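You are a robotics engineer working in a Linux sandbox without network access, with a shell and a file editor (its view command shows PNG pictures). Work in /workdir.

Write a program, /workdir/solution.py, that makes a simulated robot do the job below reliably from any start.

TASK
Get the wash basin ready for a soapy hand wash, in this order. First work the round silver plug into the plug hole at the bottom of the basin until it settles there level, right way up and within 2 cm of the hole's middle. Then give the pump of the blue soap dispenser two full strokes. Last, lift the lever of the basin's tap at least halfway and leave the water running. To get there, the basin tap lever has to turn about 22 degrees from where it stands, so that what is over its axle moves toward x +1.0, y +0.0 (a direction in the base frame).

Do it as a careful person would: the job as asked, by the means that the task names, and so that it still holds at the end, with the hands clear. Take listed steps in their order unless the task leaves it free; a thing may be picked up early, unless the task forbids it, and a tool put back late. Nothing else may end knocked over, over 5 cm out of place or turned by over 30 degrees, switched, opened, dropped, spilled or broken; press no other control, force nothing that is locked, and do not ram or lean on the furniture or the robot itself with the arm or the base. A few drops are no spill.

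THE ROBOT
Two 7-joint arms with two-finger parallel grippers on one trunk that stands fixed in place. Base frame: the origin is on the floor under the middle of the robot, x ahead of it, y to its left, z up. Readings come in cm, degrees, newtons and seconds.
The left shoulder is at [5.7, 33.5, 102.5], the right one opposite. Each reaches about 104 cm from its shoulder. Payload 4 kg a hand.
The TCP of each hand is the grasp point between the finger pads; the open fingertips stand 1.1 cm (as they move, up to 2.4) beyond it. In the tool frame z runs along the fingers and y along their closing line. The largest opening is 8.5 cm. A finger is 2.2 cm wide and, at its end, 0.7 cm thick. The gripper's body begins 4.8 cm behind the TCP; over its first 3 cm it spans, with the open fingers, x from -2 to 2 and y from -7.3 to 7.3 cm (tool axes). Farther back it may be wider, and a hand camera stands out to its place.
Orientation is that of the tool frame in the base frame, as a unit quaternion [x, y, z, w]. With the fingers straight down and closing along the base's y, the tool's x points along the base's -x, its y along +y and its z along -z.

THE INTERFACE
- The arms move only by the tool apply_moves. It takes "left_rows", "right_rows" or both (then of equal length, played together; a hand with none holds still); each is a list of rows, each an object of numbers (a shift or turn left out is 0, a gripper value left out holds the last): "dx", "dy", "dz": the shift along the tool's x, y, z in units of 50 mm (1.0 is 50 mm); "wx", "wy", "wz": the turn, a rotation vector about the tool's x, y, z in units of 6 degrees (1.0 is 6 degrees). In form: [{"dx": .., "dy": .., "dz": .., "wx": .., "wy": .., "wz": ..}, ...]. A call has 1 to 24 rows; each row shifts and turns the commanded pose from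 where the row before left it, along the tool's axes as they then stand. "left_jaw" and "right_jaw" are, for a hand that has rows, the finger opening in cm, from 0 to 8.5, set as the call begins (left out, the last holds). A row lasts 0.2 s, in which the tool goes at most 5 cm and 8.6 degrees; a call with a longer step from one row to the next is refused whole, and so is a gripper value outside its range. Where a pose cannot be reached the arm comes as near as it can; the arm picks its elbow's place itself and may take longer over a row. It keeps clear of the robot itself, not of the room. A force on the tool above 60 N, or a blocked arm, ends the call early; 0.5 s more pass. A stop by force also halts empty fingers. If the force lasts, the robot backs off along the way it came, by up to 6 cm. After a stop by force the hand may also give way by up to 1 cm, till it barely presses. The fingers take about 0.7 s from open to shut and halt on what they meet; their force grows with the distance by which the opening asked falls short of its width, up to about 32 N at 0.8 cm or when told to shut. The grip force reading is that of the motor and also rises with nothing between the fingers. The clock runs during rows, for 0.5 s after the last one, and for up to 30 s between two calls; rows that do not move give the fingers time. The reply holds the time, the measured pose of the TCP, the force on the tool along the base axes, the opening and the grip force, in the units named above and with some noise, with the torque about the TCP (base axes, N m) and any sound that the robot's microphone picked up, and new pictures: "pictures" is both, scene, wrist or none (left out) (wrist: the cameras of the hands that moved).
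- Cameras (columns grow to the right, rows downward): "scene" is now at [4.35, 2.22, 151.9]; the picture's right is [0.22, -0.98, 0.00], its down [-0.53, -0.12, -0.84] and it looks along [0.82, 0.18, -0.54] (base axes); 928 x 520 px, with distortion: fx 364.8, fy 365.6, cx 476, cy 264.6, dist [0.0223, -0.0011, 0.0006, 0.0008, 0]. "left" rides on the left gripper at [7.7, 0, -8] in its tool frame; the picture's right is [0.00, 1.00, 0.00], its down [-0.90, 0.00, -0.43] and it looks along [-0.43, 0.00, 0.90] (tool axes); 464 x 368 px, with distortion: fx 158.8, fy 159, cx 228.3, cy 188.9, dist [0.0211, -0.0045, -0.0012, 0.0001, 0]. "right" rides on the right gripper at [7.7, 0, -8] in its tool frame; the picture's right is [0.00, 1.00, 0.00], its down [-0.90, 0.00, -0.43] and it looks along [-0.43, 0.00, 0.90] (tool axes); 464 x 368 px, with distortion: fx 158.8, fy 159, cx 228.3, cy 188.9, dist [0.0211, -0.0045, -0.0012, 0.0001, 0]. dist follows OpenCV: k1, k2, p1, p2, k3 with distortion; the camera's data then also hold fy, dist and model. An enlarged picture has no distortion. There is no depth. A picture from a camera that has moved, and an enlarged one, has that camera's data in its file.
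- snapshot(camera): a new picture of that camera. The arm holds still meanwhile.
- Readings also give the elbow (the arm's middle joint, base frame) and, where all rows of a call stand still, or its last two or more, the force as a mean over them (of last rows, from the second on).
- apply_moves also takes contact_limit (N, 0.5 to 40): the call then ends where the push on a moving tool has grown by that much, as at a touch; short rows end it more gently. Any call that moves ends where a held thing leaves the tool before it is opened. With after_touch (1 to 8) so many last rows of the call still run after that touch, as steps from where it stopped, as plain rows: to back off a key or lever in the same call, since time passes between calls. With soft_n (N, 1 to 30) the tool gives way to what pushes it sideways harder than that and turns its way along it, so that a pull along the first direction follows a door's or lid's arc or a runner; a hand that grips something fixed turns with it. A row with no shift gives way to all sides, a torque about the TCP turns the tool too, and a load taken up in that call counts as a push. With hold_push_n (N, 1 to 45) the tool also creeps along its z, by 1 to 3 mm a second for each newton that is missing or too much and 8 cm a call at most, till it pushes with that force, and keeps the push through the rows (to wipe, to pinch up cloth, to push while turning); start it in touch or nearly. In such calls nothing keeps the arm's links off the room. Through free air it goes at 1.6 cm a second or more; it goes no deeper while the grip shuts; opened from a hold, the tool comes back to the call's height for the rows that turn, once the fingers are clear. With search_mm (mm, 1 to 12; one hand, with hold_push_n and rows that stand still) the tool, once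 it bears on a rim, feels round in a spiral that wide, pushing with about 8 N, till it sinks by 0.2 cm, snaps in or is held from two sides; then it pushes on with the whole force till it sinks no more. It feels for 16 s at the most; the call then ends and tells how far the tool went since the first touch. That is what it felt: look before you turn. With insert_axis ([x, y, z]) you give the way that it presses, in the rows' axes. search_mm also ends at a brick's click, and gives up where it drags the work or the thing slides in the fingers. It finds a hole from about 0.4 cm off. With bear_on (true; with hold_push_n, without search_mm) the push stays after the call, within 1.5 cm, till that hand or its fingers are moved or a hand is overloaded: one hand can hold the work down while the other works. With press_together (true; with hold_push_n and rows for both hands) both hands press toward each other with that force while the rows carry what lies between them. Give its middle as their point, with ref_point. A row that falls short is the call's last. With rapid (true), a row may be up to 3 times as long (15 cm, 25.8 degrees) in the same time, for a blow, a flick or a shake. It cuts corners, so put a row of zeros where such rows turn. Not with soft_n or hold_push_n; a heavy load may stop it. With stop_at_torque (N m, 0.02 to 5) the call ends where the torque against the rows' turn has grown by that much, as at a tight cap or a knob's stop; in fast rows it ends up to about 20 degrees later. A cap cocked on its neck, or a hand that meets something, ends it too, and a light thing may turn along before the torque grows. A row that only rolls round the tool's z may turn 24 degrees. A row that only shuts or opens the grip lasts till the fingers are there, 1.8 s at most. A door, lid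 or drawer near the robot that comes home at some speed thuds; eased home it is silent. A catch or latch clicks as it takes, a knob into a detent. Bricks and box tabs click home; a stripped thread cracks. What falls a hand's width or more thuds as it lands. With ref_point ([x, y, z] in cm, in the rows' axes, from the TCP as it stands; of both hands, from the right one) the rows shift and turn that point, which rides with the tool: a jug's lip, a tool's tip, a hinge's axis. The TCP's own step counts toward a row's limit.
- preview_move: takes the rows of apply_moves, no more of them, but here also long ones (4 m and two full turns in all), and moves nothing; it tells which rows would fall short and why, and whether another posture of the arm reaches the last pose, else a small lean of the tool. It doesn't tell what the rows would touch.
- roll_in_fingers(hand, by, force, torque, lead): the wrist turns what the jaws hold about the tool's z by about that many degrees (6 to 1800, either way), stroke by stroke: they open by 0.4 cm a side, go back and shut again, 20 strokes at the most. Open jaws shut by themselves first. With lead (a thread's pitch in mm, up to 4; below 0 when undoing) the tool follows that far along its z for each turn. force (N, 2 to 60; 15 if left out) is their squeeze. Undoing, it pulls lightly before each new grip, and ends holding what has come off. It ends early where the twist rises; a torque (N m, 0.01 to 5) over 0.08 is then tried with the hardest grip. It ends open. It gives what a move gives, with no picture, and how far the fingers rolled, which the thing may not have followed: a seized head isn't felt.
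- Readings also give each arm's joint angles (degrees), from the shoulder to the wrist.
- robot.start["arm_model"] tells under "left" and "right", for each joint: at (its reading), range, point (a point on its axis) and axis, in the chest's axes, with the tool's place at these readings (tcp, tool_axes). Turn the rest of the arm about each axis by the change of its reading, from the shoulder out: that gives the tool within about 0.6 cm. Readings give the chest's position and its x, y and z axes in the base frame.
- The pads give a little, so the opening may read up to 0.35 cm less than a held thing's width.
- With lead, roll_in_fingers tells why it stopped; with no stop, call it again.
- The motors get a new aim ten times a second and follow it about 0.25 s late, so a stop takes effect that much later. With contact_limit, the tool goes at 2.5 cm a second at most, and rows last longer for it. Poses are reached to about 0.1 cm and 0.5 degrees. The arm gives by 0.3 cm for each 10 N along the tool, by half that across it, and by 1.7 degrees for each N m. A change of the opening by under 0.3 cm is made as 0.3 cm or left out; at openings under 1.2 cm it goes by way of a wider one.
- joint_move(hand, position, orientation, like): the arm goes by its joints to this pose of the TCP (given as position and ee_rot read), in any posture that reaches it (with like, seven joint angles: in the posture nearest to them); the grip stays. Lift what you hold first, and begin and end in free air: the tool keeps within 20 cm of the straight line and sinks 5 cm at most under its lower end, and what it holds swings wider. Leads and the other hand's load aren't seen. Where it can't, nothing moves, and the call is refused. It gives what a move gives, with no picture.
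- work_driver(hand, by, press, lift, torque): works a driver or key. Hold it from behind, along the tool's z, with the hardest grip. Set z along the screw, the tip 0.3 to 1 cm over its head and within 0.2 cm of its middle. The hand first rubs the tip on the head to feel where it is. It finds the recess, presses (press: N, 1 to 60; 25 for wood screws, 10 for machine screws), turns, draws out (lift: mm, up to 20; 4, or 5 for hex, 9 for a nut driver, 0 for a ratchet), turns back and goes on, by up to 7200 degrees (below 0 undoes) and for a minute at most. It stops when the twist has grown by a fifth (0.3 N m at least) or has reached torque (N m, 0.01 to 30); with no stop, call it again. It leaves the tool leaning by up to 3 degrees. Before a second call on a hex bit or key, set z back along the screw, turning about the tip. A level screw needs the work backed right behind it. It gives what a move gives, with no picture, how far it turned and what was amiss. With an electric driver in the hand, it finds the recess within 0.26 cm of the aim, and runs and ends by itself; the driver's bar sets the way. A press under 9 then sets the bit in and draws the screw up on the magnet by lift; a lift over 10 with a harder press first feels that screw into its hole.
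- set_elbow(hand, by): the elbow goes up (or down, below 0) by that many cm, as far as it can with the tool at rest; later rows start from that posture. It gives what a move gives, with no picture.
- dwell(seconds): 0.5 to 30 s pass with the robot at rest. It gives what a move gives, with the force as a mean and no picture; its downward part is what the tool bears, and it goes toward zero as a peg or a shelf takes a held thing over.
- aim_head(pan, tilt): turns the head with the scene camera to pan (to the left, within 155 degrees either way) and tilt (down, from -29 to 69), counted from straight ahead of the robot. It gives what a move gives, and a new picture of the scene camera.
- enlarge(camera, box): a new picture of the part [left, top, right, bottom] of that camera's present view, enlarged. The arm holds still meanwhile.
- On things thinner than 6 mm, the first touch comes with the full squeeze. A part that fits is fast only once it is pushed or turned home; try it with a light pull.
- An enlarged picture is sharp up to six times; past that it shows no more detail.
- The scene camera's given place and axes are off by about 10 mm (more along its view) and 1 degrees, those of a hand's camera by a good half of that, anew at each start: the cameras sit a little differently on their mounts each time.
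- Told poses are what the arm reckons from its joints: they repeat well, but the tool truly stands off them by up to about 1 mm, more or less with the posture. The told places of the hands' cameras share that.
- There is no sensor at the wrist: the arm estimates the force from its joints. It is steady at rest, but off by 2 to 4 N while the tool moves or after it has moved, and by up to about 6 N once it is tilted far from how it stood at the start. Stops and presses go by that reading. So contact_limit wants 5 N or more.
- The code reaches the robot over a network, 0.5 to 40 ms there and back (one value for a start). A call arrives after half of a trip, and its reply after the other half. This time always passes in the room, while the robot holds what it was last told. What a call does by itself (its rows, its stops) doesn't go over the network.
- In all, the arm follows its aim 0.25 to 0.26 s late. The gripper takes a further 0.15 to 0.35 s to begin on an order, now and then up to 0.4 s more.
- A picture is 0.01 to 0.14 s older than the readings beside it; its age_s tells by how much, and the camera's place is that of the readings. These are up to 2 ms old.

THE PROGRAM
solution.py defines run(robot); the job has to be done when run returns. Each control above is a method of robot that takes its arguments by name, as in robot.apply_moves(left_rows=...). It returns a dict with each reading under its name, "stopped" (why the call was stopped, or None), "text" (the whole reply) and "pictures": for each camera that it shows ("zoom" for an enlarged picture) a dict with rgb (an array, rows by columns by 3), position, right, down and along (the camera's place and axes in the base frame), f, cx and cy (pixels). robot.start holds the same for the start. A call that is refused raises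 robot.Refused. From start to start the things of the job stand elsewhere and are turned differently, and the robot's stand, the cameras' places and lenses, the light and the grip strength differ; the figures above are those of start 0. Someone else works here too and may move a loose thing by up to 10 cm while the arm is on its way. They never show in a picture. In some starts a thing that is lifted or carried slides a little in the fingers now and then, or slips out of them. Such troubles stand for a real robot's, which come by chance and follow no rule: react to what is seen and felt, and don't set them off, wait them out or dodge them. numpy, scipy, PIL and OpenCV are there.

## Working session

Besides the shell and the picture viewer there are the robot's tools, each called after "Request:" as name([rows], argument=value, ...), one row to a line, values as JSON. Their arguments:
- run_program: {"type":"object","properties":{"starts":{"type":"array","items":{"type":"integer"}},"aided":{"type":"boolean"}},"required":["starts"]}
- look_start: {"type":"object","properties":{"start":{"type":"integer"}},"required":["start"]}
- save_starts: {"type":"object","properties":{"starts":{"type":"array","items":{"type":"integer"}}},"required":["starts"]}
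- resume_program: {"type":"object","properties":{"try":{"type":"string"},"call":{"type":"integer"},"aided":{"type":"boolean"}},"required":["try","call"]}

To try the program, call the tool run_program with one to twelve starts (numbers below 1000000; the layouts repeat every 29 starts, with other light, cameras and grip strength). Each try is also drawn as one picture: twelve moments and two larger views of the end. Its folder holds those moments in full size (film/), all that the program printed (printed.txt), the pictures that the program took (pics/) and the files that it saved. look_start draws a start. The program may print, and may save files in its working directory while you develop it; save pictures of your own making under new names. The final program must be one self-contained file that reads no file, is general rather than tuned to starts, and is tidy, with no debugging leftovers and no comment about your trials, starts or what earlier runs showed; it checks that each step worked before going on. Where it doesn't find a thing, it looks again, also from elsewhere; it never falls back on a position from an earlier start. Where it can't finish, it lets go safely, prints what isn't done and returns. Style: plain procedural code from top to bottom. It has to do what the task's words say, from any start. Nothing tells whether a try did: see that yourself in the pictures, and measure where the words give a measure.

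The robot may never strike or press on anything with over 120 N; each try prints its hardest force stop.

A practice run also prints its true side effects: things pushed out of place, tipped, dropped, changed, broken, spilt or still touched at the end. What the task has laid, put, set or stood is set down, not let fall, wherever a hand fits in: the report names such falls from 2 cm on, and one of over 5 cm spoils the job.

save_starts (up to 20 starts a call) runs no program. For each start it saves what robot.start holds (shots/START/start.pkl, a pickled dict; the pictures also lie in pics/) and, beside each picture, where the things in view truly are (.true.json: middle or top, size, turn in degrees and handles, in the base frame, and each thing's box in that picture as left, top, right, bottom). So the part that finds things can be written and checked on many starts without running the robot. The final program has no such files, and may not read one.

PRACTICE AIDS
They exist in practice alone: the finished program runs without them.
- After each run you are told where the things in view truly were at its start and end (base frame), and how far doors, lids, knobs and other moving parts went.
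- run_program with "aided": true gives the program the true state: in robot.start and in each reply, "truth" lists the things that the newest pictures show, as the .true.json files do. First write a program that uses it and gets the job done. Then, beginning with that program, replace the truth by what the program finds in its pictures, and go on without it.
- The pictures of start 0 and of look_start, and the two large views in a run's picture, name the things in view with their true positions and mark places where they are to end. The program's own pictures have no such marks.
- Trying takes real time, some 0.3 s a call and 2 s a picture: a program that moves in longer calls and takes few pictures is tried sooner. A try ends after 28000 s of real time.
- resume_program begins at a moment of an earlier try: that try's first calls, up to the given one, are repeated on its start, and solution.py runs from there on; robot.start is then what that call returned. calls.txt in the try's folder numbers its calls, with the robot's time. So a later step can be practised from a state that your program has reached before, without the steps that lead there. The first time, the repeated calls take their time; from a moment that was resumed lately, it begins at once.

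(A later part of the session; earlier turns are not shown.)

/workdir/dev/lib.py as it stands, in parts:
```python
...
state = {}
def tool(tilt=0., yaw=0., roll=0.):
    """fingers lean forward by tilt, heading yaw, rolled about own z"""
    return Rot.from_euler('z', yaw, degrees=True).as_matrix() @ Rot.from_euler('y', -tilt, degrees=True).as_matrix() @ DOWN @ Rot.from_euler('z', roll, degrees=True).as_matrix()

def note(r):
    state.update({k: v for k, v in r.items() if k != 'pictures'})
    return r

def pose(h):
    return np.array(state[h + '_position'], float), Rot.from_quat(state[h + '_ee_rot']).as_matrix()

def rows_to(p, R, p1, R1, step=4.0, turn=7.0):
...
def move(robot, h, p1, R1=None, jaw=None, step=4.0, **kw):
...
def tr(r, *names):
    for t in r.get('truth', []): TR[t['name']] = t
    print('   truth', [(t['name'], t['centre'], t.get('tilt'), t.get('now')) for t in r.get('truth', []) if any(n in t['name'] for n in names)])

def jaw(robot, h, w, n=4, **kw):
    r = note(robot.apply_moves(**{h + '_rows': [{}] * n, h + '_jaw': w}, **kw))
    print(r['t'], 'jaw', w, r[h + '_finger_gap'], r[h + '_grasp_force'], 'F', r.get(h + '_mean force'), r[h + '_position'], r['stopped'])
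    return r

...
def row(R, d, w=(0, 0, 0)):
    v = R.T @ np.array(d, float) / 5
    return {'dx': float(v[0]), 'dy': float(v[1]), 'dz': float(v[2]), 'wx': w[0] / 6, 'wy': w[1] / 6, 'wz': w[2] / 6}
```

View /workdir/pics/d27.png

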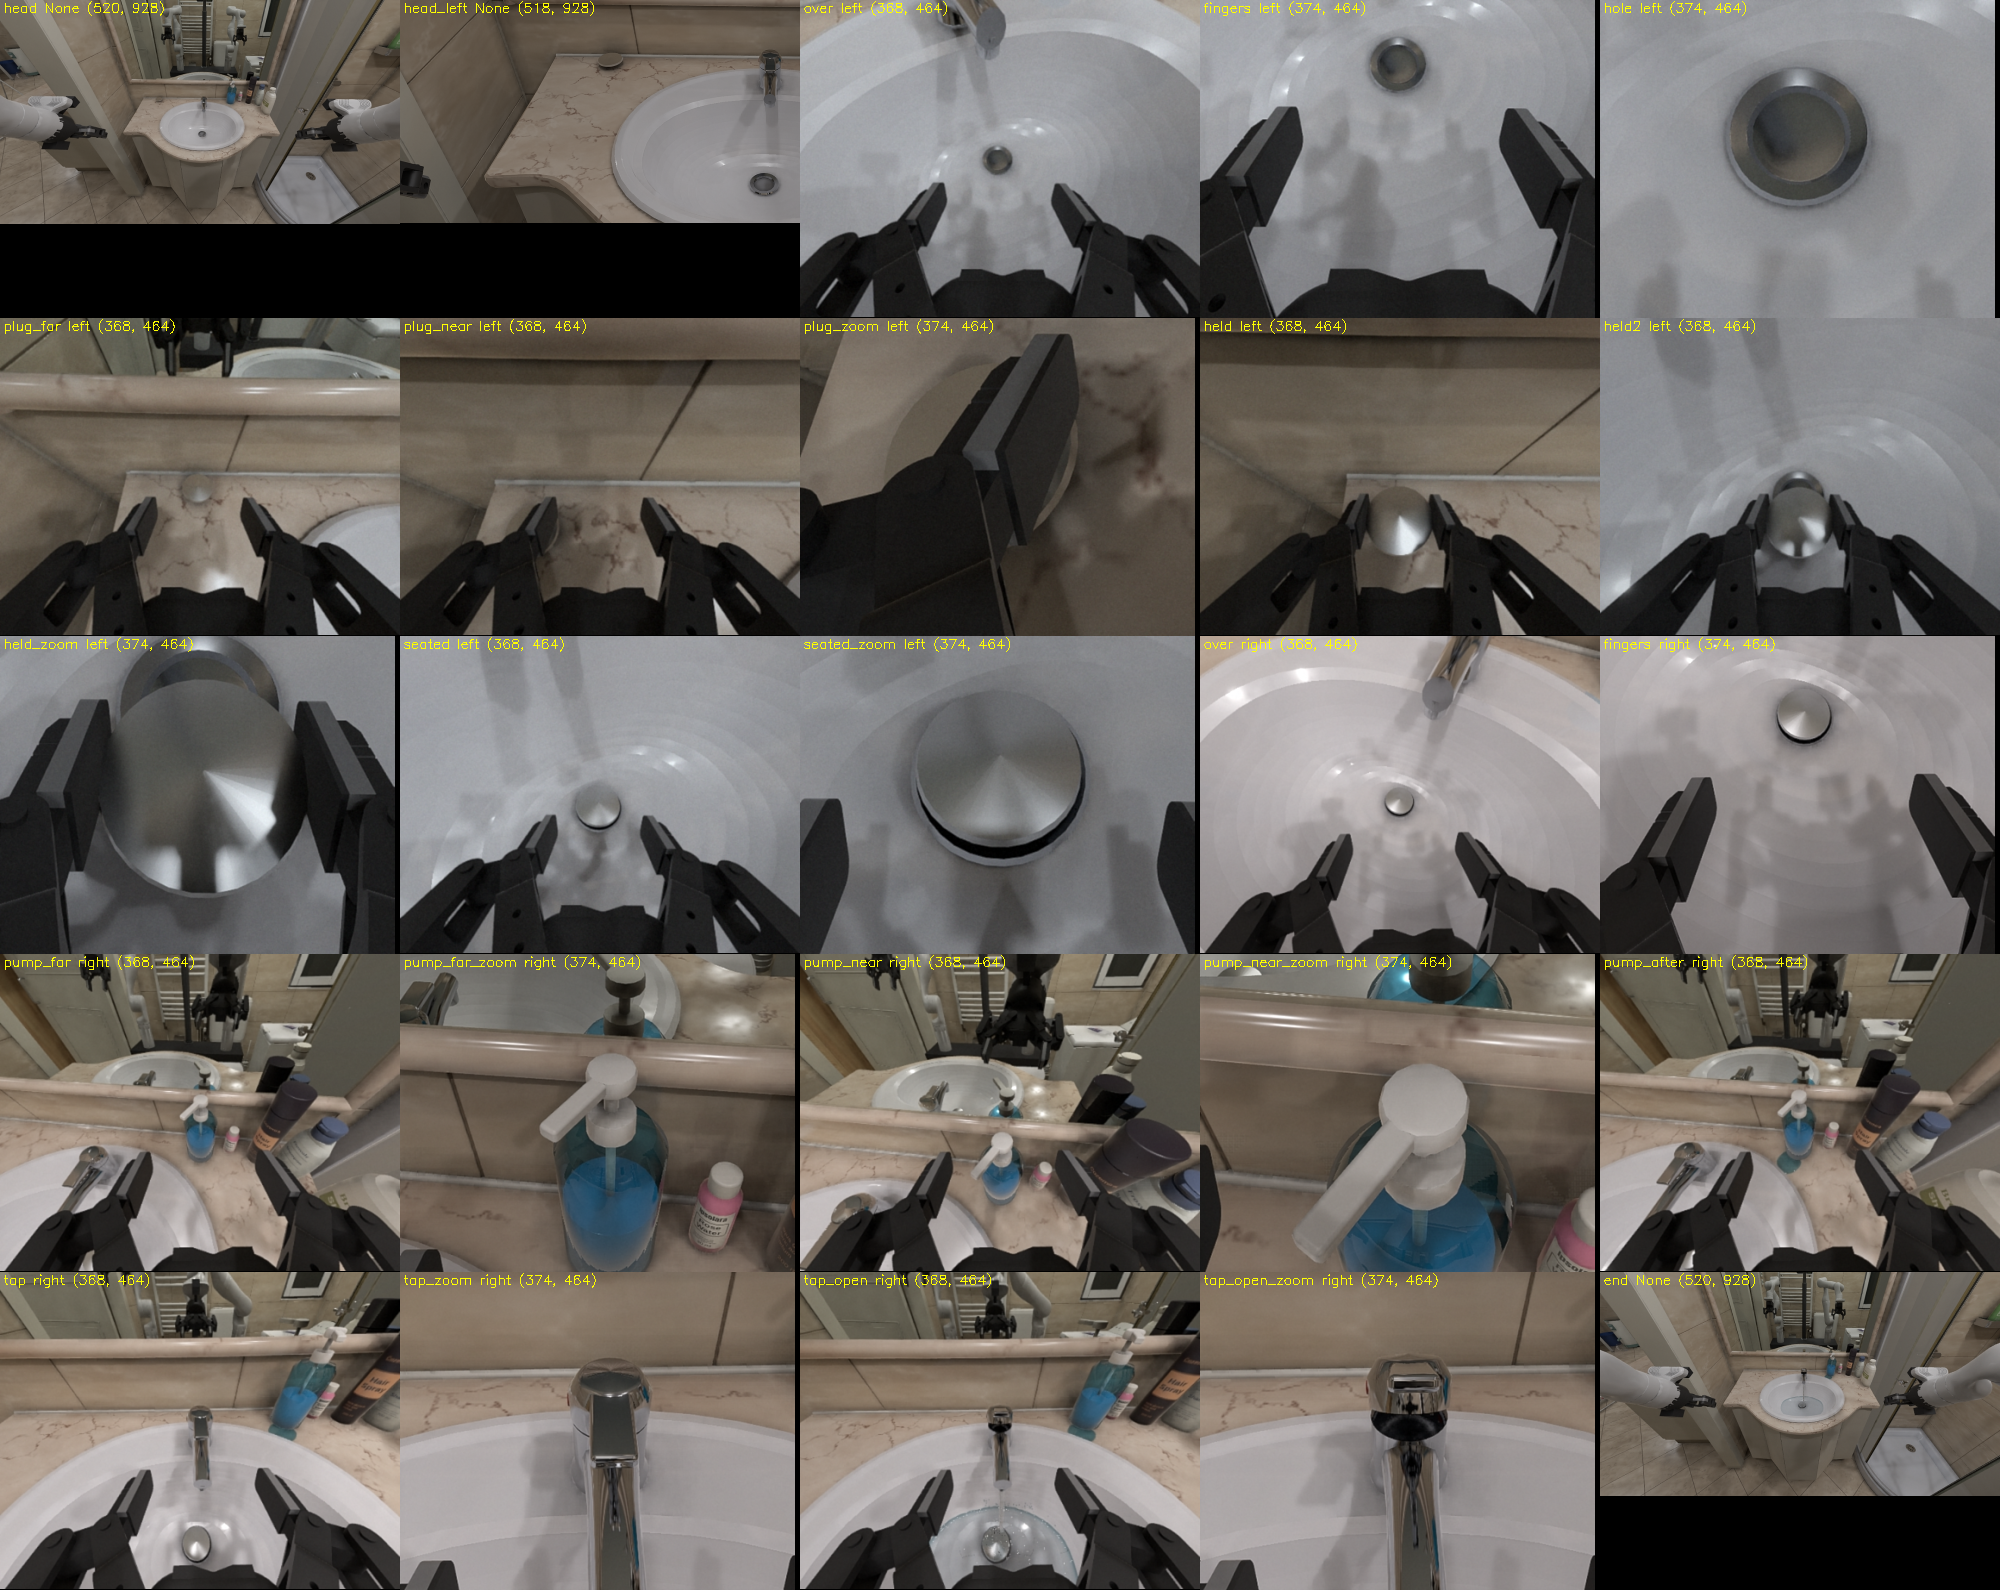

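```bash
cd /workdir && grep -n "hold_push\|insert_axis" dev/*.py runs/*/solution.py | cut -c1-220; cat dev/e5.py; tail -30 runs/010_start4/printed.txt | cut -c1-250; cat runs/011_start27/calls.txt | sed -n 18,48p
```

```text
dev/e3.py:16:            r = note(robot.apply_moves(right_rows=[{}] * 15, hold_push_n=f, insert_axis=ax, pictures='wrist')); brief(r, 'right')
runs/008_start4/solution.py:84:            r = note(robot.apply_moves(right_rows=[{}] * 15, hold_push_n=f, insert_axis=ax, pictures='wrist')); brief(r, 'right')
def run(robot):
    note(robot.start)
    piv = np.array([93.5, -0.5, 94.9])
    R = tool(70, 0, 180); z = R[:, 2]
    L = piv + [-5.7, 0, 1.5]
    r = move(robot, 'right', L + [-8, 0, 5], R)
    r = move(robot, 'right', L - 1.2 * z + [-2, 0, 2], R, jaw=4.5)
    r = move(robot, 'right', L - 1.2 * z + [0, 0, 0.3], R, step=0.5, contact_limit=6)
    r = jaw(robot, 'right', 0, 5, pictures='wrist'); tr(r, 'lever')
    p0, R0 = pose('right')
    for a in (8, 16, 24, 28):
        Q = Rot.from_euler('y', a, degrees=True).as_matrix()
        r = move(robot, 'right', piv + Q @ (p0 - piv), Rot.from_euler('y', a / 2, degrees=True).as_matrix() @ R0, pictures='wrist'); tr(r, 'lever')
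    r = jaw(robot, 'right', 4.5)
    p, R = pose('right')
    r = move(robot, 'right', p - 6 * R[:, 2], pictures='wrist'); tr(r, 'lever')
    r = move(robot, 'right', [45, -35, 112], tool(35, 0, 180), pictures='scene'); tr(r, 'plug', 'lever')
    for k in range(3):
        robot.dwell(seconds=20)
        robot.enlarge(camera='scene', box=[370, 220, 580, 380])
80.3 r [ 79.93  -0.61 101.38] err [ 0.13 -0.11 -0.02] 0.4 F [-1.0, -1.2, -2.7] gap 8.48 [ 65  58  59  83 -33  -2 -19] 
82.0 r [84.59 -0.27 98.82] err [-0.08  0.23  0.01] 0.3 F [-0.6, -2.2, -1.8] gap 4.47 [ 60  64  58  74 -34   0 -20] 
84.5 r [86.69 -0.59 97.16] err [ 0.02 -0.09  0.05] 0.3 F [-3.2, -1.8, -3.0] gap 4.47 [ 57  67  57  70 -34   1 -21] 
86.7 jaw 0 2.21 36.9 F [-2.57, -1.29, -1.67] [86.69, -0.51, 97.17] None
   truth [('basin tap lever', [91.6, -0.5, 95.7], None, 0.0)]
87.5 r [86.79 -0.48 97.4 ] err [-0.28  0.03 -0.7 ] 0.8 F [-3.9, 1.7, -6.4] gap 2.21 [ 55  65  56  66 -33   8 -19] 
   truth [('basin tap lever', [91.6, -0.5, 95.7], None, 0.5)]
88.2 r [87.22 -0.47 98.4 ] err [-0.36  0.04 -0.56] 1.3 F [-12.4, -0.6, -8.8] gap 2.21 [ 52  63  55  61 -32  17 -18] 
   truth [('basin tap lever', [91.8, -0.5, 96.0], None, 10.8)]
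88.9 r [88.21 -0.45 99.68] err [ 0.01  0.06 -0.06] 0.3 F [-11.0, -0.4, -11.5] gap 2.21 [ 49  63  54  54 -31  24 -19] 
   truth [('basin tap lever', [92.2, -0.5, 96.5], None, 28.0)]
89.7 r [88.26 -0.47 99.79] err [-0.29  0.04 -0.31] 0.4 F [-20.2, -2.3, -9.7] gap 2.21 [ 48  63  54  51 -31  28 -18] 
   truth [('basin tap lever', [92.2, -0.5, 96.5], None, 28.0)]
92.0 jaw 4.5 4.47 0.1 F [-2.41, -1.14, -0.47] [88.26, -0.47, 99.79] None
93.7 r [ 84.08  -0.78 104.64] err [ 0.78 -0.3   1.48] 2.2 F [-1.3, -1.0, -1.2] gap 4.47 [ 54  55  55  62 -29  24 -17] 
   truth [('basin tap lever', [92.2, -0.5, 96.5], None, 28.0)]
98.7 r [ 45.05 -35.13 112.1 ] err [ 0.05 -0.13  0.1 ] 0.2 F [0.5, -0.8, -0.5] gap 4.47 [129  17 153 115 -27  50  35] 
   truth [('basin plug', [77.8, 0.2, 75.5], 0, None), ('basin tap lever', [92.2, -0.5, 96.5], None, 28.0)]
18 35.4 s apply_moves
19 37.1 s apply_moves
20 37.1 s enlarge
21 38.6 s apply_moves
22 40.5 s apply_moves
23 42.5 s apply_moves
24 43.4 s apply_moves
25 43.5 s enlarge
26 45.2 s apply_moves
27 48.7 s apply_moves
28 51.7 s apply_moves
29 53.8 s apply_moves
30 53.8 s enlarge
31 56.1 s apply_moves
32 58.0 s apply_moves
33 58.1 s enlarge
34 59.2 s apply_moves
35 59.3 s enlarge
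36 60.7 s apply_moves
37 62.8 s apply_moves
38 64.3 s apply_moves
39 71.0 s apply_moves
40 71.9 s apply_moves
41 73.4 s apply_moves
42 74.9 s apply_moves
43 81.5 s apply_moves
44 83.4 s apply_moves
45 85.5 s apply_moves
46 85.6 s enlarge
47 87.0 s apply_moves
48 88.8 s apply_moves
```

```bash
cd /workdir && cat dev/e3.py; cut -c1-300 runs/008_start4/printed.txt; cat dev/e4.py; cut -c1-300 runs/009_start4/printed.txt
```

```text
def brief(r, h):
    print('   ', r['t'], r[h+'_position'], r[h+'_ee_rot'], 'F', r[h+'_ft_force'], r['stopped'], [l for l in r['text'].split('\n') if not l.startswith(('left','right','chest','head','t:','stopped'))])
    tr(r, 'soap')

def row(R, d):
    v = R.T @ np.array(d, float) / 5
    return {'dx': float(v[0]), 'dy': float(v[1]), 'dz': float(v[2])}

def run(robot):
    note(robot.start)
    p, R = pose('right')
    ax = list(map(float, R.T @ [0, 0, -1.]))
    r = note(robot.apply_moves(right_rows=[row(R, [0, 0, -.3])] * 8, contact_limit=5)); brief(r, 'right')
    for f in (20, 28, 34, 40, 45):
        try:
            r = note(robot.apply_moves(right_rows=[{}] * 15, hold_push_n=f, insert_axis=ax, pictures='wrist')); brief(r, 'right')
        except robot.Refused as e:
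            print('refused', e); break
        if r['stopped']: break
    r = note(robot.apply_moves(right_rows=[row(R, [0, 0, .5])] * 7 + [{}] * 3, pictures='wrist')); brief(r, 'right')
    r = note(robot.apply_moves(right_rows=[row(R, [0, 0, .5])] * 7 + [{}] * 3, pictures='wrist')); brief(r, 'right')
    r = note(robot.apply_moves(right_rows=[row(R, [0, 0, -.3])] * 24, contact_limit=5)); brief(r, 'right')
    r = note(robot.apply_moves(right_rows=[row(R, [0, 0, -.4])] * 20 + [{}] * 3, pictures='wrist')); brief(r, 'right')
    r = note(robot.apply_moves(right_rows=[row(R, [0, 0, .5])] * 20 + [{}] * 3, pictures='wrist')); brief(r, 'right')
    48.6 [97.99, -15.98, 108.22] [0.824, 0.055, 0.562, -0.039] F [-2.0, -2.0, 0.4] stopped in row 7 (right hand): the force on the tool changed by as much as was asked; the commanded pose now lies on the row's line, as far along as the tool got []
   truth [('soap dispenser', [99.8, -15.7, 95.6], 0, None)]
    52.6 [98.05, -15.92, 108.11] [0.809, 0.053, 0.584, -0.043] F [-3.3, -2.7, 2.9] stopped in row 15 (right hand): the arm was blocked; the commanded pose is now the measured one ['stops so far: 1']
   truth [('soap dispenser', [99.9, -15.7, 95.7], 0, None)]
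    55.1 [97.9, -16.03, 110.89] [0.812, 0.054, 0.58, -0.042] F [-2.3, -0.4, -2.9] None ['stops so far: 1']
   truth [('soap dispenser', [99.8, -15.7, 95.6], 0, None)]
    57.7 [97.68, -16.11, 114.34] [0.812, 0.053, 0.58, -0.042] F [-1.7, -0.6, -2.9] None ['stops so far: 1']
   truth [('soap dispenser', [99.8, -15.7, 95.6], 0, None)]
    63.0 [97.91, -15.99, 108.11] [0.81, 0.054, 0.583, -0.043] F [-2.3, -3.1, -0.9] stopped in row 24 (right hand): the force on the tool changed by as much as was asked; the commanded pose now lies on the row's line, as far along as the tool got ['stops so far: 1']
   truth [('soap dispenser', [99.8, -15.7, 95.6], 0, None)]
    68.6 [98.57, -15.82, 107.88] [0.774, 0.05, 0.629, -0.048] F [-3.8, -3.3, 8.6] stopped in row 23 (right hand): the arm was blocked; the commanded pose is now the measured one ['stops so far: 2']
   truth [('soap dispenser', [99.9, -15.7, 95.7], 1, None)]
    73.8 [97.07, -16.24, 116.26] [0.782, 0.051, 0.619, -0.048] F [-1.7, -2.3, -2.2] None ['stops so far: 2']
   truth [('soap dispenser pump', [99.0, -15.2, 105.7], None, -0.0), ('soap dispenser', [99.8, -15.7, 95.6], 0, None)]
def run(robot):
    note(robot.start); tr(robot.start)
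    jm(robot, 'right', [40, -40, 115], tool(35, 0, 180), [0, -10, 0, 105, 0, 50, 0])
    jm(robot, 'left', [40, 38, 115], tool(35, 0, 180), [0, -10, 0, 105, 0, 50, 0])
    tr(note(robot.aim_head(pan=0, tilt=38)), 'plug')
    piv = np.array(TR['basin tap lever']['pivot'])
    H = piv + [-16.2, 1, -20.4]
    R = tool(38, 0, 180); z = R[:, 2]
    for k in range(3):
        P = np.array(TR['basin plug']['centre']) + [0, 0, .7]
        r = move(robot, 'left', P + [0, 0, 6] - 1.2 * z, R, jaw=7, pictures='wrist'); tr(r, 'plug')
        P = np.array(TR['basin plug']['centre']) + [0, 0, .7]
        r = move(robot, 'left', P - 1.2 * z + [0, 0, 2.5], R)
        r = move(robot, 'left', P - 1.2 * z, R, step=0.5, contact_limit=6)
        r = jaw(robot, 'left', 0, 5, pictures='wrist'); tr(r, 'plug')
        if r['left_finger_gap'] > 4: break
    r = move(robot, 'left', P - 1.2 * z + [0, 0, 3.5], R)
    R = tool(38, -22, 180); z = R[:, 2]
    r = move(robot, 'left', H + [-1, 20, 19.5], R)
    r = move(robot, 'left', H + [-7, 3.5, 7.5], R)
    r = move(robot, 'left', H - 1.2 * z + [-2, 0.8, 4.5], R)
    r = move(robot, 'left', H - 1.2 * z + [0, 0, 3.0], R)
    r = move(robot, 'left', H - 1.2 * z + [0, 0, -1], R, step=0.3, contact_limit=6)
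    r = jaw(robot, 'left', 6.5, pictures='wrist'); tr(r, 'plug')
    tip = R @ [-0.8, 0, 2.3]
    r = move(robot, 'left', H - tip + [0, 0, 4], R)
    r = jaw(robot, 'left', 0)
    r = move(robot, 'left', H - tip + [0, 0, 1], R, step=0.3, contact_limit=6); brief(r, 'left')
    r = note(robot.apply_moves(left_rows=[row(R, [0, 0, -.4])] * 6 + [{}] * 3)); brief(r, 'left')
    r = note(robot.apply_moves(left_rows=[row(R, [0, 0, -.4])] * 12 + [row(R, [0, 0, 1.2])] * 8, contact_limit=22, after_touch=8, pictures='wrist')); brief(r, 'left'); tr(r, 'plug')
    r = move(robot, 'left', H + [-11, 4, 23], R, jaw=8.5)
    r = move(robot, 'left', [45, 35, 112], tool(35, 0, 180), pictures='scene'); tr(r, 'plug')
    U = np.array(TR['soap dispenser pump']['handles'][0])
    R = tool(68, 8, 180); z = R[:, 2]
    r = move(robot, 'right', U + [-12, -2, 5], R, jaw=8.5, pictures='wrist'); tr(r, 'soap')
    U = np.array(TR['soap dispenser pump']['handles'][0])
    tip = R @ [-0.8, 0, 2.3]
    for k in range(2):
        r = move(robot, 'right', U - tip + [0, 0, 1.5], R, jaw=0)
        r = note(robot.apply_moves(right_rows=[row(R, [0, 0, -.3])] * 8, contact_limit=5)); brief(r, 'right')
        r = note(robot.apply_moves(right_rows=[row(R, [0, 0, -.5])] * 3 + [{}] * 2)); brief(r, 'right')
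        r = note(robot.apply_moves(right_rows=[row(R, [-0.04, 0, -.5])] * 18 + [row(R, [0, 0, 1.])] * 4, contact_limit=35, after_touch=4)); brief(r, 'right'); tr(r, 'soap')
        r = note(robot.apply_moves(right_rows=[{}] * 5, pictures='wrist')); brief(r, 'right'); tr(r, 'soap')
    r = move(robot, 'right', U + [-15, 0, 5], R, jaw=8.5, pictures='wrist'); tr(r, 'soap')
    robot.enlarge(camera='right', box=[130, 100, 330, 260])
    r = move(robot, 'right', [45, -35, 112], tool(35, 0, 180), pictures='scene'); tr(r, 'plug', 'lever')
    zoom(robot, 'scene', r['pictures']['scene'], piv + [0, -10, -4], 18)
   truth []
right joint [39.99, -39.98, 115.05] [-3.8, -20.1, 12.0, 112.8, -6.5, 53.2, 18.9] None 7.3
left joint [40.02, 38.01, 115.05] [-1.2, -20.7, 9.3, 113.2, -3.5, 52.8, 12.2] None 15.1
   truth [('basin plug', [82.4, 41.2, 89.0], 0, None)]
19.3 l [81.6  41.12 96.52] err [-0.06 -0.08 -0.13] 0.3 F [-0.2, -3.4, -1.6] gap 7.05 [ -3  42  10  72 -24  30  25] 
   truth [('basin plug', [82.4, 41.2, 89.0], 0, None)]
20.0 l [81.74 41.19 93.53] err [ 0.08 -0.01  0.38] 0.4 F [-0.7, -1.2, 0.5] gap 7.05 [ -4  44   8  74 -24  26  26] 
21.7 l [81.6  41.05 90.31] err [-0.06 -0.15 -0.34] 0.5 F [-0.1, -2.4, -1.0] gap 7.05 [ -5  47   6  75 -25  22  27] 
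23.7 jaw 0 5.36 37.0 F [0.14, -2.15, -0.8] [81.6, 41.08, 90.35] None
   truth [('basin plug', [82.4, 41.0, 89.0], 0, None)]
25.1 l [81.61 41.27 94.06] err [-0.05  0.07 -0.09] 0.2 F [-0.2, -1.9, -1.2] gap 5.36 [ -4  44   8  73 -24  27  26] 
26.9 l [76.25 20.49 93.97] err [-0.05 -0.01 -0.03] 0.4 F [-0.7, -2.3, 0.1] gap 5.36 [  4  39  -3  84 -20  22  33] 
29.5 l [70.33  3.93 82.05] err [ 0.03 -0.07  0.05] 0.2 F [0.2, -2.7, -0.7] gap 5.36 [ 28  48   4  92 -24   2  20] 
30.5 l [74.64  1.57 79.93] err [ 0.02 -0.01 -0.02] 0.2 F [-0.8, -2.8, 0.5] gap 5.36 [ 30  55   8  81 -25   7  18] 
31.2 l [76.66  0.77 78.5 ] err [ 0.04 -0.01  0.05] 0.5 F [-0.3, -1.8, -1.9] gap 5.36 [ 30  58   9  75 -24   9  18] 
33.0 l [76.56  0.81 77.1 ] err [-0.06  0.03  2.65] 0.6 F [-0.5, -2.5, 1.4] gap 5.36 [ 29  60   8  76 -24   8  18] stopped in row 6 (
34.7 jaw 6.5 6.55 0.1 F [0.08, -2.16, 1.56] [76.58, 0.85, 77.1] None
   truth [('basin plug', [77.3, 0.4, 75.8], 1, None)]
36.2 l [76.6   0.71 80.71] err [ 0.03 -0.08 -0.09] 0.2 F [0.7, -1.8, -0.9] gap 6.55 [ 31  56  10  75 -24  12  16] 
39.1 jaw 0 0.0 26.0 F [0.7, -1.74, -0.89] [76.6, 0.74, 80.81] None
41.5 l [76.64  0.76 79.09] err [ 0.07 -0.03  1.29] 0.2 F [0.1, -2.5, 0.8] gap 0.0 [ 30  58   9  75 -24  10  16] stopped in row 9 (
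    41.5 [76.64, 0.76, 79.09] [0.928, -0.181, 0.319, 0.061] F [0.1, -2.5, 0.8] stopped in row 9 (left hand): the force on the tool changed  []
    43.8 [76.78, 0.66, 78.99] [0.925, -0.179, 0.329, 0.063] F [-10.3, 1.8, 24.9]  []
    44.8 [77.0, 0.58, 79.03] [0.924, -0.179, 0.332, 0.064] F [-0.7, -1.7, 2.2] stopped in row 3 (left hand): the force on the tool passed i ['stops so far: 1, the hardest at 60 N']
   truth [('basin plug', [77.9, 0.2, 75.5], 0, None)]
47.0 l [66.29  4.48 97.36] err [-0.01 -0.02 -0.14] 0.1 F [-0.5, -1.6, -1.2] gap 8.53 [ 38  31  18  93 -19  20  12] 
50.3 l [ 45.09  34.93 112.16] err [ 0.09 -0.07  0.16] 0.2 F [0.2, -1.3, -1.2] gap 8.53 [ 43 -18  34 115  20  47 -17] 
   truth [('basin plug', [77.9, 0.2, 75.5], 0, None)]
53.6 r [ 87.84 -17.65 111.34] err [0.04 0.05 0.04] 0.3 F [0.4, -3.8, -2.6] gap 8.53 [17 38  9 76  0 -1 -6] 
   truth [('soap dispenser pump', [98.9, -15.2, 105.7], None, -0.0), ('soap dispenser', [99.8, -15.7, 95.6], 0, None)]
55.3 r [ 97.9  -15.99 109.38] err [-0.08 -0.03 -0.02] 0.4 F [-1.9, -1.7, -2.3] gap 0.0 [13 54  5 48  1 10 -5] 
    57.3 [97.91, -15.92, 108.21] [0.825, 0.06, 0.561, -0.042] F [-1.6, -0.3, -1.4] stopped in row 8 (right hand): the force on the tool changed ['stops so far: 1, the hardest at 60 N']
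    58.8 [97.87, -15.92, 108.14] [0.819, 0.059, 0.569, -0.043] F [-2.8, -3.3, 6.7]  ['stops so far: 1, the hardest at 60 N']
    63.9 [97.89, -16.05, 110.36] [0.794, 0.056, 0.604, -0.047] F [-1.2, -1.4, -1.3]  ['a touch in row 16; it went on from row 19', 'stops so far: 1, the hardest at 60 N']
   truth [('soap dispenser pump', [98.9, -15.2, 105.7], None, -0.0), ('soap dispenser', [99.8, -15.7, 95.6], 0, None)]
    65.4 [97.88, -16.03, 110.35] [0.793, 0.055, 0.605, -0.046] F [-1.1, -1.4, -1.4]  ['stops so far: 1, the hardest at 60 N']
   truth [('soap dispenser pump', [98.9, -15.2, 105.7], None, -0.0), ('soap dispenser', [99.8, -15.7, 95.6], 0, None)]
66.2 r [ 97.98 -15.87 109.44] err [-0.    0.09  0.04] 0.3 F [-2.6, -0.9, -2.9] gap 0.0 [14 54  6 47  0 11 -6] 
    68.2 [97.96, -15.94, 108.23] [0.828, 0.056, 0.557, -0.038] F [-1.6, -2.0, -0.2] stopped in row 8 (right hand): the force on the tool changed ['stops so far: 1, the hardest at 60 N']
    69.7 [97.93, -15.92, 108.14] [0.821, 0.056, 0.567, -0.039] F [-2.8, -3.4, 8.3]  ['stops so far: 1, the hardest at 60 N']
    75.0 [97.93, -15.96, 110.45] [0.792, 0.053, 0.606, -0.044] F [-2.2, -2.4, -2.4]  ['a touch in row 17; it went on from row 19', 'stops so far: 1, the hardest at 60 N']
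   truth [('soap dispenser pump', [98.9, -15.2, 105.7], None, -0.0), ('soap dispenser', [99.8, -15.7, 95.6], 0, None)]
    76.5 [97.93, -15.94, 110.4] [0.792, 0.053, 0.606, -0.044] F [-2.3, -2.5, -2.5]  ['stops so far: 1, the hardest at 60 N']
   truth [('soap dispenser pump', [98.9, -15.2, 105.7], None, -0.0), ('soap dispenser', [99.8, -15.7, 95.6], 0, None)]
78.0 r [ 84.75 -15.74 111.23] err [-0.05 -0.04 -0.07] 0.3 F [-3.0, -2.2, -2.6] gap 8.48 [23 35 14 83 -2 -5 -7] 
   truth [('soap dispenser pump', [98.9, -15.2, 105.7], None, -0.0), ('soap dispenser', [99.8, -15.7, 95.6], 0, None)]
81.1 r [ 44.96 -34.82 112.03] err [-0.04  0.18  0.03] 0.1 F [0.0, -0.7, 0.1] gap 8.48 [ 22 -15  20 115   8  44  -5] 
   truth [('basin plug', [77.9, 0.2, 75.5], 0, None), ('basin tap lever', [91.6, -0.5, 95.7], None, -0.0)]
zoom scene [452, 182, 566, 296] {'position': array([  4.21,  -0.  , 150.97]), 'right': array([ 4.e-04, -1.e+00,  0.e+00]), 'down': array([-6.165e-01, -2.000e-04, -7.874e-01]), 'along': array([ 7.874e-01,  3.000e-04, -6.165e-01]), 'f': 1562.6, 'cx': 313.9, 'cy': 375.5, 'age_s': 0.02, 'rgb': (518, 928
```

```bash
cd /workdir && cat > dev/e7.py <<'E'
def run(robot):
    note(robot.start)
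    h = 'right'
    U = np.array([99.8, -30.9, 106.3])
    tip = np.array([-1.1, 0, 2.4])
    for tilt, yaw in ((68, 1), (57, 1), (75, 28), (68, 35)):
        R = tool(tilt, yaw, 180)
        f = R[:, 2] * [1, 1, 0]; f /= np.linalg.norm(f)
        move(robot, h, U - R @ tip + [0, 0, 3], R)
        print('POSTURE', tilt, yaw, state['right_elbow'])
        for lim in (12, 20, 28, 34, 40):
            p, Q = pose(h)
            note(robot.apply_moves(right_rows=rows_to(p, Q, U - R @ tip + [0, 0, 1.], R) + [{}] * 2))
            r = note(robot.apply_moves(right_rows=[row(R, [0, 0, -.3])] * 9, contact_limit=5))
            p, Q = pose(h); t0 = p + Q @ tip; F0 = r['right_ft_force']; j0 = np.array(r['right_joint angles'])
            d = np.array([0, 0, -.55]) - 0.05 * f
            r = note(robot.apply_moves(right_rows=[row(R, d)] * 20 + [row(R, -d * 5)] * 4, contact_limit=lim, after_touch=4))
            p, Q = pose(h); t1 = p + Q @ tip + Q @ R.T @ d * 20
            print(lim, (t0 - U).round(2), F0, 'depth', (t1 - t0).round(2), 'turn', np.degrees(Rot.from_matrix(Q @ R.T).as_rotvec()).round(1), (r['stopped'] or '')[:60], [l[:20] for l in r['text'].split('\n') if l.startswith('a touch')])
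        move(robot, h, U - R @ tip + [0, 0, 3], R, pictures='wrist'); tr(state, 'soap')
E
cat dev/lib.py dev/e7.py > solution.py
```

```text
(no output)
```

Request:
resume_program(try="011_start2", call=36, aided=true)

```text
start 2: the program ran to its end; ended at 233 s after 68 calls; force stops 0; side effects: spilled 30 ml or g; something was spilt; picture: runs/012_start2/film.png
truly, at the start (base frame, cm): basin plug middle [98.2, 34.9, 89.0], turned -43.0 degrees; soap dispenser pump middle [98.9, -30.4, 105.7], slid to -0.0 (shut 0.0, open 1.4); basin tap lever middle [91.6, -10.5, 95.7], turned to -0.0 degrees (shut 0.0, open 28.0)
truly, at the end (base frame, cm): basin plug middle [77.4, -9.5, 75.6], turned -74.0 degrees; soap dispenser pump middle [98.9, -30.5, 105.7], slid to -0.0 (shut 0.0, open 1.4); basin tap lever middle [91.6, -10.5, 95.7], turned to -0.0 degrees (shut 0.0, open 28.0); hair spray can cap middle [100.0, -45.2, 107.0], turned -135.0 degrees; soap dispenser middle [99.8, -31.0, 95.6], turned -121.0 degrees; mini rose water bottle cap middle [101.5, -38.5, 95.7], turned -110.0 degrees; hair spray can middle [100.0, -45.2, 97.9], turned -135.0 degrees; mini rose water bottle middle [101.5, -38.5, 92.0], turned -110.0 degrees; shampoo flip cap middle [97.8, -51.9, 103.8], turned to -0.0 degrees (shut 0.0, open 130.0); shower gel flip cap middle [87.4, -54.7, 106.8], turned to -0.0 degrees (shut 0.0, open 130.0); shampoo bottle middle [97.8, -51.9, 95.5], turned -160.0 degrees; shower gel bottle middle [87.4, -54.7, 97.0], turned -168.0 degrees; shower wall-side door middle [81.0, -68.7, 101.7], turned to 31.0 degrees (shut 0.0, open 36.0)
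truly, parts that move: soap dispenser pump slides from 0 (shut) to 14 (open) mm: -0 at the start, -0 to -0 on the way, -0 at the end; basin tap lever turns from 0 (shut) to 28 (open) degrees: -0 at the start, -0 to -0 on the way, -0 at the end; vanity second door turns from 0 (shut) to 88 (open) degrees: 0 at the start, 0 to 0 on the way, 0 at the end; vanity centre door turns from 0 (shut) to 88 (open) degrees: 0 at the start, 0 to 0 on the way, 0 at the end; vanity fourth door turns from 0 (shut) to 88 (open) degrees: 0 at the start, 0 to 0 on the way, 0 at the end; shower wall-side door turns from 0 (shut) to 36 (open) degrees: 31 at the start, 31 to 31 on the way, 31 at the end; shampoo flip cap turns from 0 (shut) to 130 (open) degrees: -0 at the start, -0 to -0 on the way, -0 at the end; shower gel flip cap turns from 0 (shut) to 130 (open) degrees: -0 at the start, -0 to -0 on the way, -0 at the end
.4 -3.3  0.2]  ['a touch in row 9; it']
28 [0.07 0.07 0.06] [0.1, 1.6, 1.8] depth [ 0.89 -0.13 -1.57] turn [ 0.1 -4.   0.1]  ['a touch in row 12; i']
34 [0.06 0.16 0.05] [0.5, 0.1, 2.0] depth [ 1.07  0.01 -1.65] turn [ 0.2 -5.6  0.2]  ['a touch in row 15; i']
40 [-0.    0.01  0.07] [1.0, 0.5, 3.5] depth [ 1.2  -0.1  -1.96] turn [ 0.1 -5.7  0.1]  ['a touch in row 16; i']
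152.4 r [ 98.43 -30.76 111.87] err [0.04 0.16 0.34] 0.5 F [0.3, 0.0, 0.5] gap 0.0 [ 2 56  3 29 -3 38  1] 
   truth [('soap dispenser pump', [98.9, -30.4, 105.7], None, -0.0), ('soap dispenser', [99.8, -30.9, 95.6], 0, None)]
154.4 r [ 98.01 -31.9  110.93] err [ 0.01 -0.05 -0.05] 0.4 F [0.8, 0.8, 0.9] gap 0.0 [-25  66 -54  40  -8  25  60] 
POSTURE 75 28 [40.49, -49.81, 119.7]
12 [0.01 0.   0.  ] [-0.8, 0.1, 3.1] depth [-0.13 -0.02 -0.25] turn [-0.1  0.  -0.1]  ['a touch in row 5; it']
20 [0.07 0.   0.02] [1.9, 0.8, 3.2] depth [ 0.35 -0.01 -0.72] turn [ 0.4 -2.3 -0.4]  ['a touch in row 7; it']
28 [0.05 0.04 0.01] [1.1, -1.3, 2.5] depth [ 0.57  0.19 -1.26] turn [ 0.9 -3.1 -0.4]  ['a touch in row 10; i']
34 [-0.07 -0.03 -0.02] [1.3, 0.1, 2.3] depth [ 0.66  0.   -1.58] turn [ 0.8 -3.4 -0.2]  ['a touch in row 12; i']
40 [-0.    0.04  0.01] [0.4, -0.7, 2.8] depth [ 0.66  0.07 -1.57] turn [ 1.  -3.9 -0.1]  ['a touch in row 13; i']
192.4 r [ 97.99 -31.9  110.96] err [-0.01 -0.05 -0.02] 0.6 F [-0.2, 0.0, 1.9] gap 0.0 [-26  67 -56  41  -8  23  60] 
   truth [('soap dispenser pump', [98.9, -30.5, 105.7], None, -0.0), ('soap dispenser', [99.8, -31.0, 95.6], 0, None)]
194.5 r [ 98.24 -31.9  111.22] err [-0.07  0.04  0.  ] 0.4 F [1.0, 1.1, 1.1] gap 0.0 [-14  74 -49   4  -4  58  56] 
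POSTURE 68 35 [44.89, -43.21, 114.7]
12 [0.02 0.03 0.03] [1.2, -0.1, 2.9] depth [-0.8  -0.43 -7.63] turn [-0.3  0.3 -0.3]  ['a touch in row 5; it']
20 [ 0.03 -0.04  0.01] [1.2, -0.2, 2.3] depth [ 0.03  0.02 -5.26] turn [ 1.1 -2.5 -0.3]  ['a touch in row 8; it']
28 [-0.01 -0.14  0.03] [0.6, 0.5, 3.8] depth [ 0.22  0.13 -4.02] turn [ 1.2 -3.2 -0.7]  ['a touch in row 10; i']
34 [-0.01 -0.18  0.02] [0.5, 0.5, 1.9] depth [ 0.41  0.14 -3.55] turn [ 1.2 -3.8 -0.6]  ['a touch in row 12; i']
40 [-0.03 -0.1   0.01] [1.7, -0.5, 2.6] depth [ 0.61  0.3  -3.21] turn [ 1.7 -4.3 -0.8]  ['a touch in row 14; i']
232.7 r [ 98.31 -32.06 111.25] err [-0.   -0.12  0.03] 0.1 F [0.9, -0.7, 1.6] gap 0.0 [-14  74 -50   4  -3  57  56] 
   truth [('soap dispenser pump', [98.9, -30.5, 105.7], None, -0.0), ('soap dispenser', [99.8, -31.0, 95.6], 0, None)]
```

```bash
cd /workdir && cut -c1-200 runs/012_start2/printed.txt
```

```text
67.5 r [ 98.   -30.98 111.22] err [ 0.01 -0.05  0.  ] 0.2 F [0.6, 0.3, -0.6] gap 0.0 [ 1 51 -2 51  7 10 -6] 
POSTURE 68 1 [38.6, -33.19, 129.1]
12 [-0.02  0.02  0.06] [2.2, 2.0, 2.3] depth [ 0.41  0.03 -0.18] turn [ 0.3 -2.   0.2]  ['a touch in row 5; it']
20 [ 0.03 -0.05  0.06] [1.8, 0.7, 2.9] depth [ 0.71 -0.02 -0.87] turn [ 0.1 -3.6  0.1]  ['a touch in row 9; it']
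28 [0.01 0.01 0.07] [0.1, -0.3, 2.7] depth [ 0.95 -0.06 -1.38] turn [ 0.2 -4.4  0.2]  ['a touch in row 13; i']
34 [-0.04  0.06  0.06] [0.2, -0.3, 2.9] depth [ 1.24 -0.05 -1.65] turn [ 0.4 -5.9  0.2]  ['a touch in row 15; i']
40 [-0.07  0.05  0.04] [0.1, 0.5, 1.9] depth [ 1.46  0.06 -1.59] turn [ 0.2 -6.6  0.2]  ['a touch in row 17; i']
108.2 r [ 97.89 -30.97 111.22] err [-0.1  -0.04  0.  ] 0.5 F [1.5, -0.1, 1.2] gap 0.0 [ 0 50 -2 52  5  9 -4] 
   truth [('soap dispenser pump', [98.9, -30.4, 105.7], None, -0.0), ('soap dispenser', [99.8, -30.9, 95.6], 0, None)]
110.0 r [ 98.42 -30.92 111.57] err [0.03 0.   0.04] 0.4 F [0.8, -0.1, -0.2] gap 0.0 [ 1 57 -3 27  4 39 -2] 
POSTURE 57 1 [41.39, -33.0, 125.31]
12 [-0.01  0.01  0.05] [2.0, -0.2, 2.4] depth [ 0.11 -0.09 -1.86] turn [-0.2 -1.9 -0.3]  ['a touch in row 5; it']
20 [0.03 0.06 0.04] [0.8, 0.1, 1.6] depth [ 0.61 -0.02 -0.91] turn [ 0.4 -3.3  0.2]  ['a touch in row 9; it']
28 [0.07 0.07 0.06] [0.1, 1.6, 1.8] depth [ 0.89 -0.13 -1.57] turn [ 0.1 -4.   0.1]  ['a touch in row 12; i']
34 [0.06 0.16 0.05] [0.5, 0.1, 2.0] depth [ 1.07  0.01 -1.65] turn [ 0.2 -5.6  0.2]  ['a touch in row 15; i']
40 [-0.    0.01  0.07] [1.0, 0.5, 3.5] depth [ 1.2  -0.1  -1.96] turn [ 0.1 -5.7  0.1]  ['a touch in row 16; i']
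152.4 r [ 98.43 -30.76 111.87] err [0.04 0.16 0.34] 0.5 F [0.3, 0.0, 0.5] gap 0.0 [ 2 56  3 29 -3 38  1] 
   truth [('soap dispenser pump', [98.9, -30.4, 105.7], None, -0.0), ('soap dispenser', [99.8, -30.9, 95.6], 0, None)]
154.4 r [ 98.01 -31.9  110.93] err [ 0.01 -0.05 -0.05] 0.4 F [0.8, 0.8, 0.9] gap 0.0 [-25  66 -54  40  -8  25  60] 
POSTURE 75 28 [40.49, -49.81, 119.7]
12 [0.01 0.   0.  ] [-0.8, 0.1, 3.1] depth [-0.13 -0.02 -0.25] turn [-0.1  0.  -0.1]  ['a touch in row 5; it']
20 [0.07 0.   0.02] [1.9, 0.8, 3.2] depth [ 0.35 -0.01 -0.72] turn [ 0.4 -2.3 -0.4]  ['a touch in row 7; it']
28 [0.05 0.04 0.01] [1.1, -1.3, 2.5] depth [ 0.57  0.19 -1.26] turn [ 0.9 -3.1 -0.4]  ['a touch in row 10; i']
34 [-0.07 -0.03 -0.02] [1.3, 0.1, 2.3] depth [ 0.66  0.   -1.58] turn [ 0.8 -3.4 -0.2]  ['a touch in row 12; i']
40 [-0.    0.04  0.01] [0.4, -0.7, 2.8] depth [ 0.66  0.07 -1.57] turn [ 1.  -3.9 -0.1]  ['a touch in row 13; i']
192.4 r [ 97.99 -31.9  110.96] err [-0.01 -0.05 -0.02] 0.6 F [-0.2, 0.0, 1.9] gap 0.0 [-26  67 -56  41  -8  23  60] 
   truth [('soap dispenser pump', [98.9, -30.5, 105.7], None, -0.0), ('soap dispenser', [99.8, -31.0, 95.6], 0, None)]
194.5 r [ 98.24 -31.9  111.22] err [-0.07  0.04  0.  ] 0.4 F [1.0, 1.1, 1.1] gap 0.0 [-14  74 -49   4  -4  58  56] 
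POSTURE 68 35 [44.89, -43.21, 114.7]
12 [0.02 0.03 0.03] [1.2, -0.1, 2.9] depth [-0.8  -0.43 -7.63] turn [-0.3  0.3 -0.3]  ['a touch in row 5; it']
20 [ 0.03 -0.04  0.01] [1.2, -0.2, 2.3] depth [ 0.03  0.02 -5.26] turn [ 1.1 -2.5 -0.3]  ['a touch in row 8; it']
28 [-0.01 -0.14  0.03] [0.6, 0.5, 3.8] depth [ 0.22  0.13 -4.02] turn [ 1.2 -3.2 -0.7]  ['a touch in row 10; i']
34 [-0.01 -0.18  0.02] [0.5, 0.5, 1.9] depth [ 0.41  0.14 -3.55] turn [ 1.2 -3.8 -0.6]  ['a touch in row 12; i']
40 [-0.03 -0.1   0.01] [1.7, -0.5, 2.6] depth [ 0.61  0.3  -3.21] turn [ 1.7 -4.3 -0.8]  ['a touch in row 14; i']
232.7 r [ 98.31 -32.06 111.25] err [-0.   -0.12  0.03] 0.1 F [0.9, -0.7, 1.6] gap 0.0 [-14  74 -50   4  -3  57  56] 
   truth [('soap dispenser pump', [98.9, -30.5, 105.7], None, -0.0), ('soap dispenser', [99.8, -31.0, 95.6], 0, None)]
```

```bash
cd /workdir && cat > dev/e8.py <<'E'
def run(robot):
    note(robot.start)
    h = 'left'
    H = np.array([77.3, .5, 74.5])
    p, R = pose(h)
    tip = np.array([-1.1, 0, 2.4])
    tr(move(robot, h, p, R, pictures='wrist'), 'plug')
    note(robot.dwell(seconds=3))
    for off, lim in ((0, 5), (0, 10)):
        move(robot, h, H + [off, 0, 3.5] - R @ tip, R, jaw=0)
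        jaw(robot, h, 0, 2)
        r = move(robot, h, H + [off, 0, 1] - R @ tip, R, step=0.3, contact_limit=lim)
        q, Q = pose(h); print('tip', (q + Q @ tip).round(2))
        tr(move(robot, h, p, R, jaw=7, pictures='wrist'), 'plug')
        robot.enlarge(camera=h, box=[180, 150, 280, 250])
E
cat dev/lib.py dev/e8.py > solution.py
```

```text
(no output)
```

Request:
resume_program(try="011_start27", call=25, aided=true)

```text
start 27: the program ran to its end; ended at 59 s after 12 calls; force stops 0; side effects: none; picture: runs/013_start27/film.png
truly, at the start (base frame, cm): basin plug middle [101.2, 35.4, 89.0], turned 177.0 degrees; soap dispenser pump middle [98.9, -21.1, 105.7], slid to -0.0 (shut 0.0, open 1.4); basin tap lever middle [91.6, -0.5, 95.7], turned to -0.0 degrees (shut 0.0, open 28.0)
truly, at the end (base frame, cm): basin plug middle [77.5, 0.5, 75.5], turned -153.0 degrees; soap dispenser pump middle [98.9, -21.1, 105.7], slid to -0.0 (shut 0.0, open 1.4); basin tap lever middle [91.6, -0.5, 95.7], turned to -0.0 degrees (shut 0.0, open 28.0); soap dispenser middle [99.8, -21.6, 95.6], turned -120.0 degrees; vanity centre door middle [51.3, 0.5, 49.7], turned to 0.0 degrees (shut 0.0, open 88.0); vanity second door middle [59.4, 20.2, 49.7], turned to 0.0 degrees (shut 0.0, open 88.0); vanity fourth door middle [59.4, -19.2, 49.7], turned to 0.0 degrees (shut 0.0, open 88.0); mini rose water bottle middle [101.5, -29.2, 92.0], turned -110.0 degrees; mini rose water bottle cap middle [101.5, -29.2, 95.7], turned -110.0 degrees
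truly, parts that move: soap dispenser pump slides from 0 (shut) to 14 (open) mm: -0 at the start, -0 to -0 on the way, -0 at the end; basin tap lever turns from 0 (shut) to 28 (open) degrees: -0 at the start, -0 to -0 on the way, -0 at the end; vanity centre door turns from 0 (shut) to 88 (open) degrees: 0 at the start, 0 to 0 on the way, 0 at the end; vanity second door turns from 0 (shut) to 88 (open) degrees: 0 at the start, 0 to 0 on the way, 0 at the end; vanity fourth door turns from 0 (shut) to 88 (open) degrees: 0 at the start, 0 to 0 on the way, 0 at the end
44.2 l [73.66  2.25 81.73] err [ 0.03 -0.01 -0.07] 0.2 F [0.8, 3.7, -0.4] gap 7.0 [25 52  1 90  6 -7 -6] 
   truth [('basin plug', [77.3, 0.6, 75.7], 7, None)]
49.0 l [76.45  0.96 80.42] err [-0.01  0.07 -0.05] 0.2 F [-0.1, 3.6, 0.0] gap 0.0 [24 56  0 83  6 -4 -6] 
49.9 jaw 0 0.0 33.8 F [-0.08, 3.58, -0.09] [76.45, 0.97, 80.45] None
51.9 l [76.47  0.87 79.18] err [ 0.01 -0.02  1.21] 0.2 F [1.0, 2.0, 2.6] gap 0.0 [25 57  0 83  6 -5 -6] stopped in row 7 (
tip [77.3   0.48 76.71]
52.8 l [73.61  2.34 81.82] err [-0.02  0.08  0.02] 0.4 F [1.0, 2.3, 0.2] gap 6.33 [25 52  1 90  6 -7 -6] 
   truth [('basin plug', [77.3, 0.6, 75.6], 6, None)]
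54.4 l [76.49  0.79 80.49] err [ 0.03 -0.1   0.02] 0.3 F [0.3, 4.0, -0.3] gap 0.0 [24 56  0 83  6 -4 -6] 
55.3 jaw 0 0.0 33.3 F [0.29, 3.95, -0.31] [76.48, 0.8, 80.47] None
57.7 l [76.49  0.87 79.07] err [ 0.03 -0.02  1.1 ] 0.4 F [0.3, 2.8, 0.2] gap 0.0 [25 58  1 83  6 -6 -6] stopped in row 9 (
tip [77.34  0.47 76.6 ]
58.8 l [73.59  2.24 81.84] err [-0.04 -0.02  0.04] 0.5 F [0.1, 3.6, 0.6] gap 7.05 [26 52  2 90  5 -7 -6] 
   truth [('basin plug', [77.5, 0.5, 75.5], 0, None)]
```

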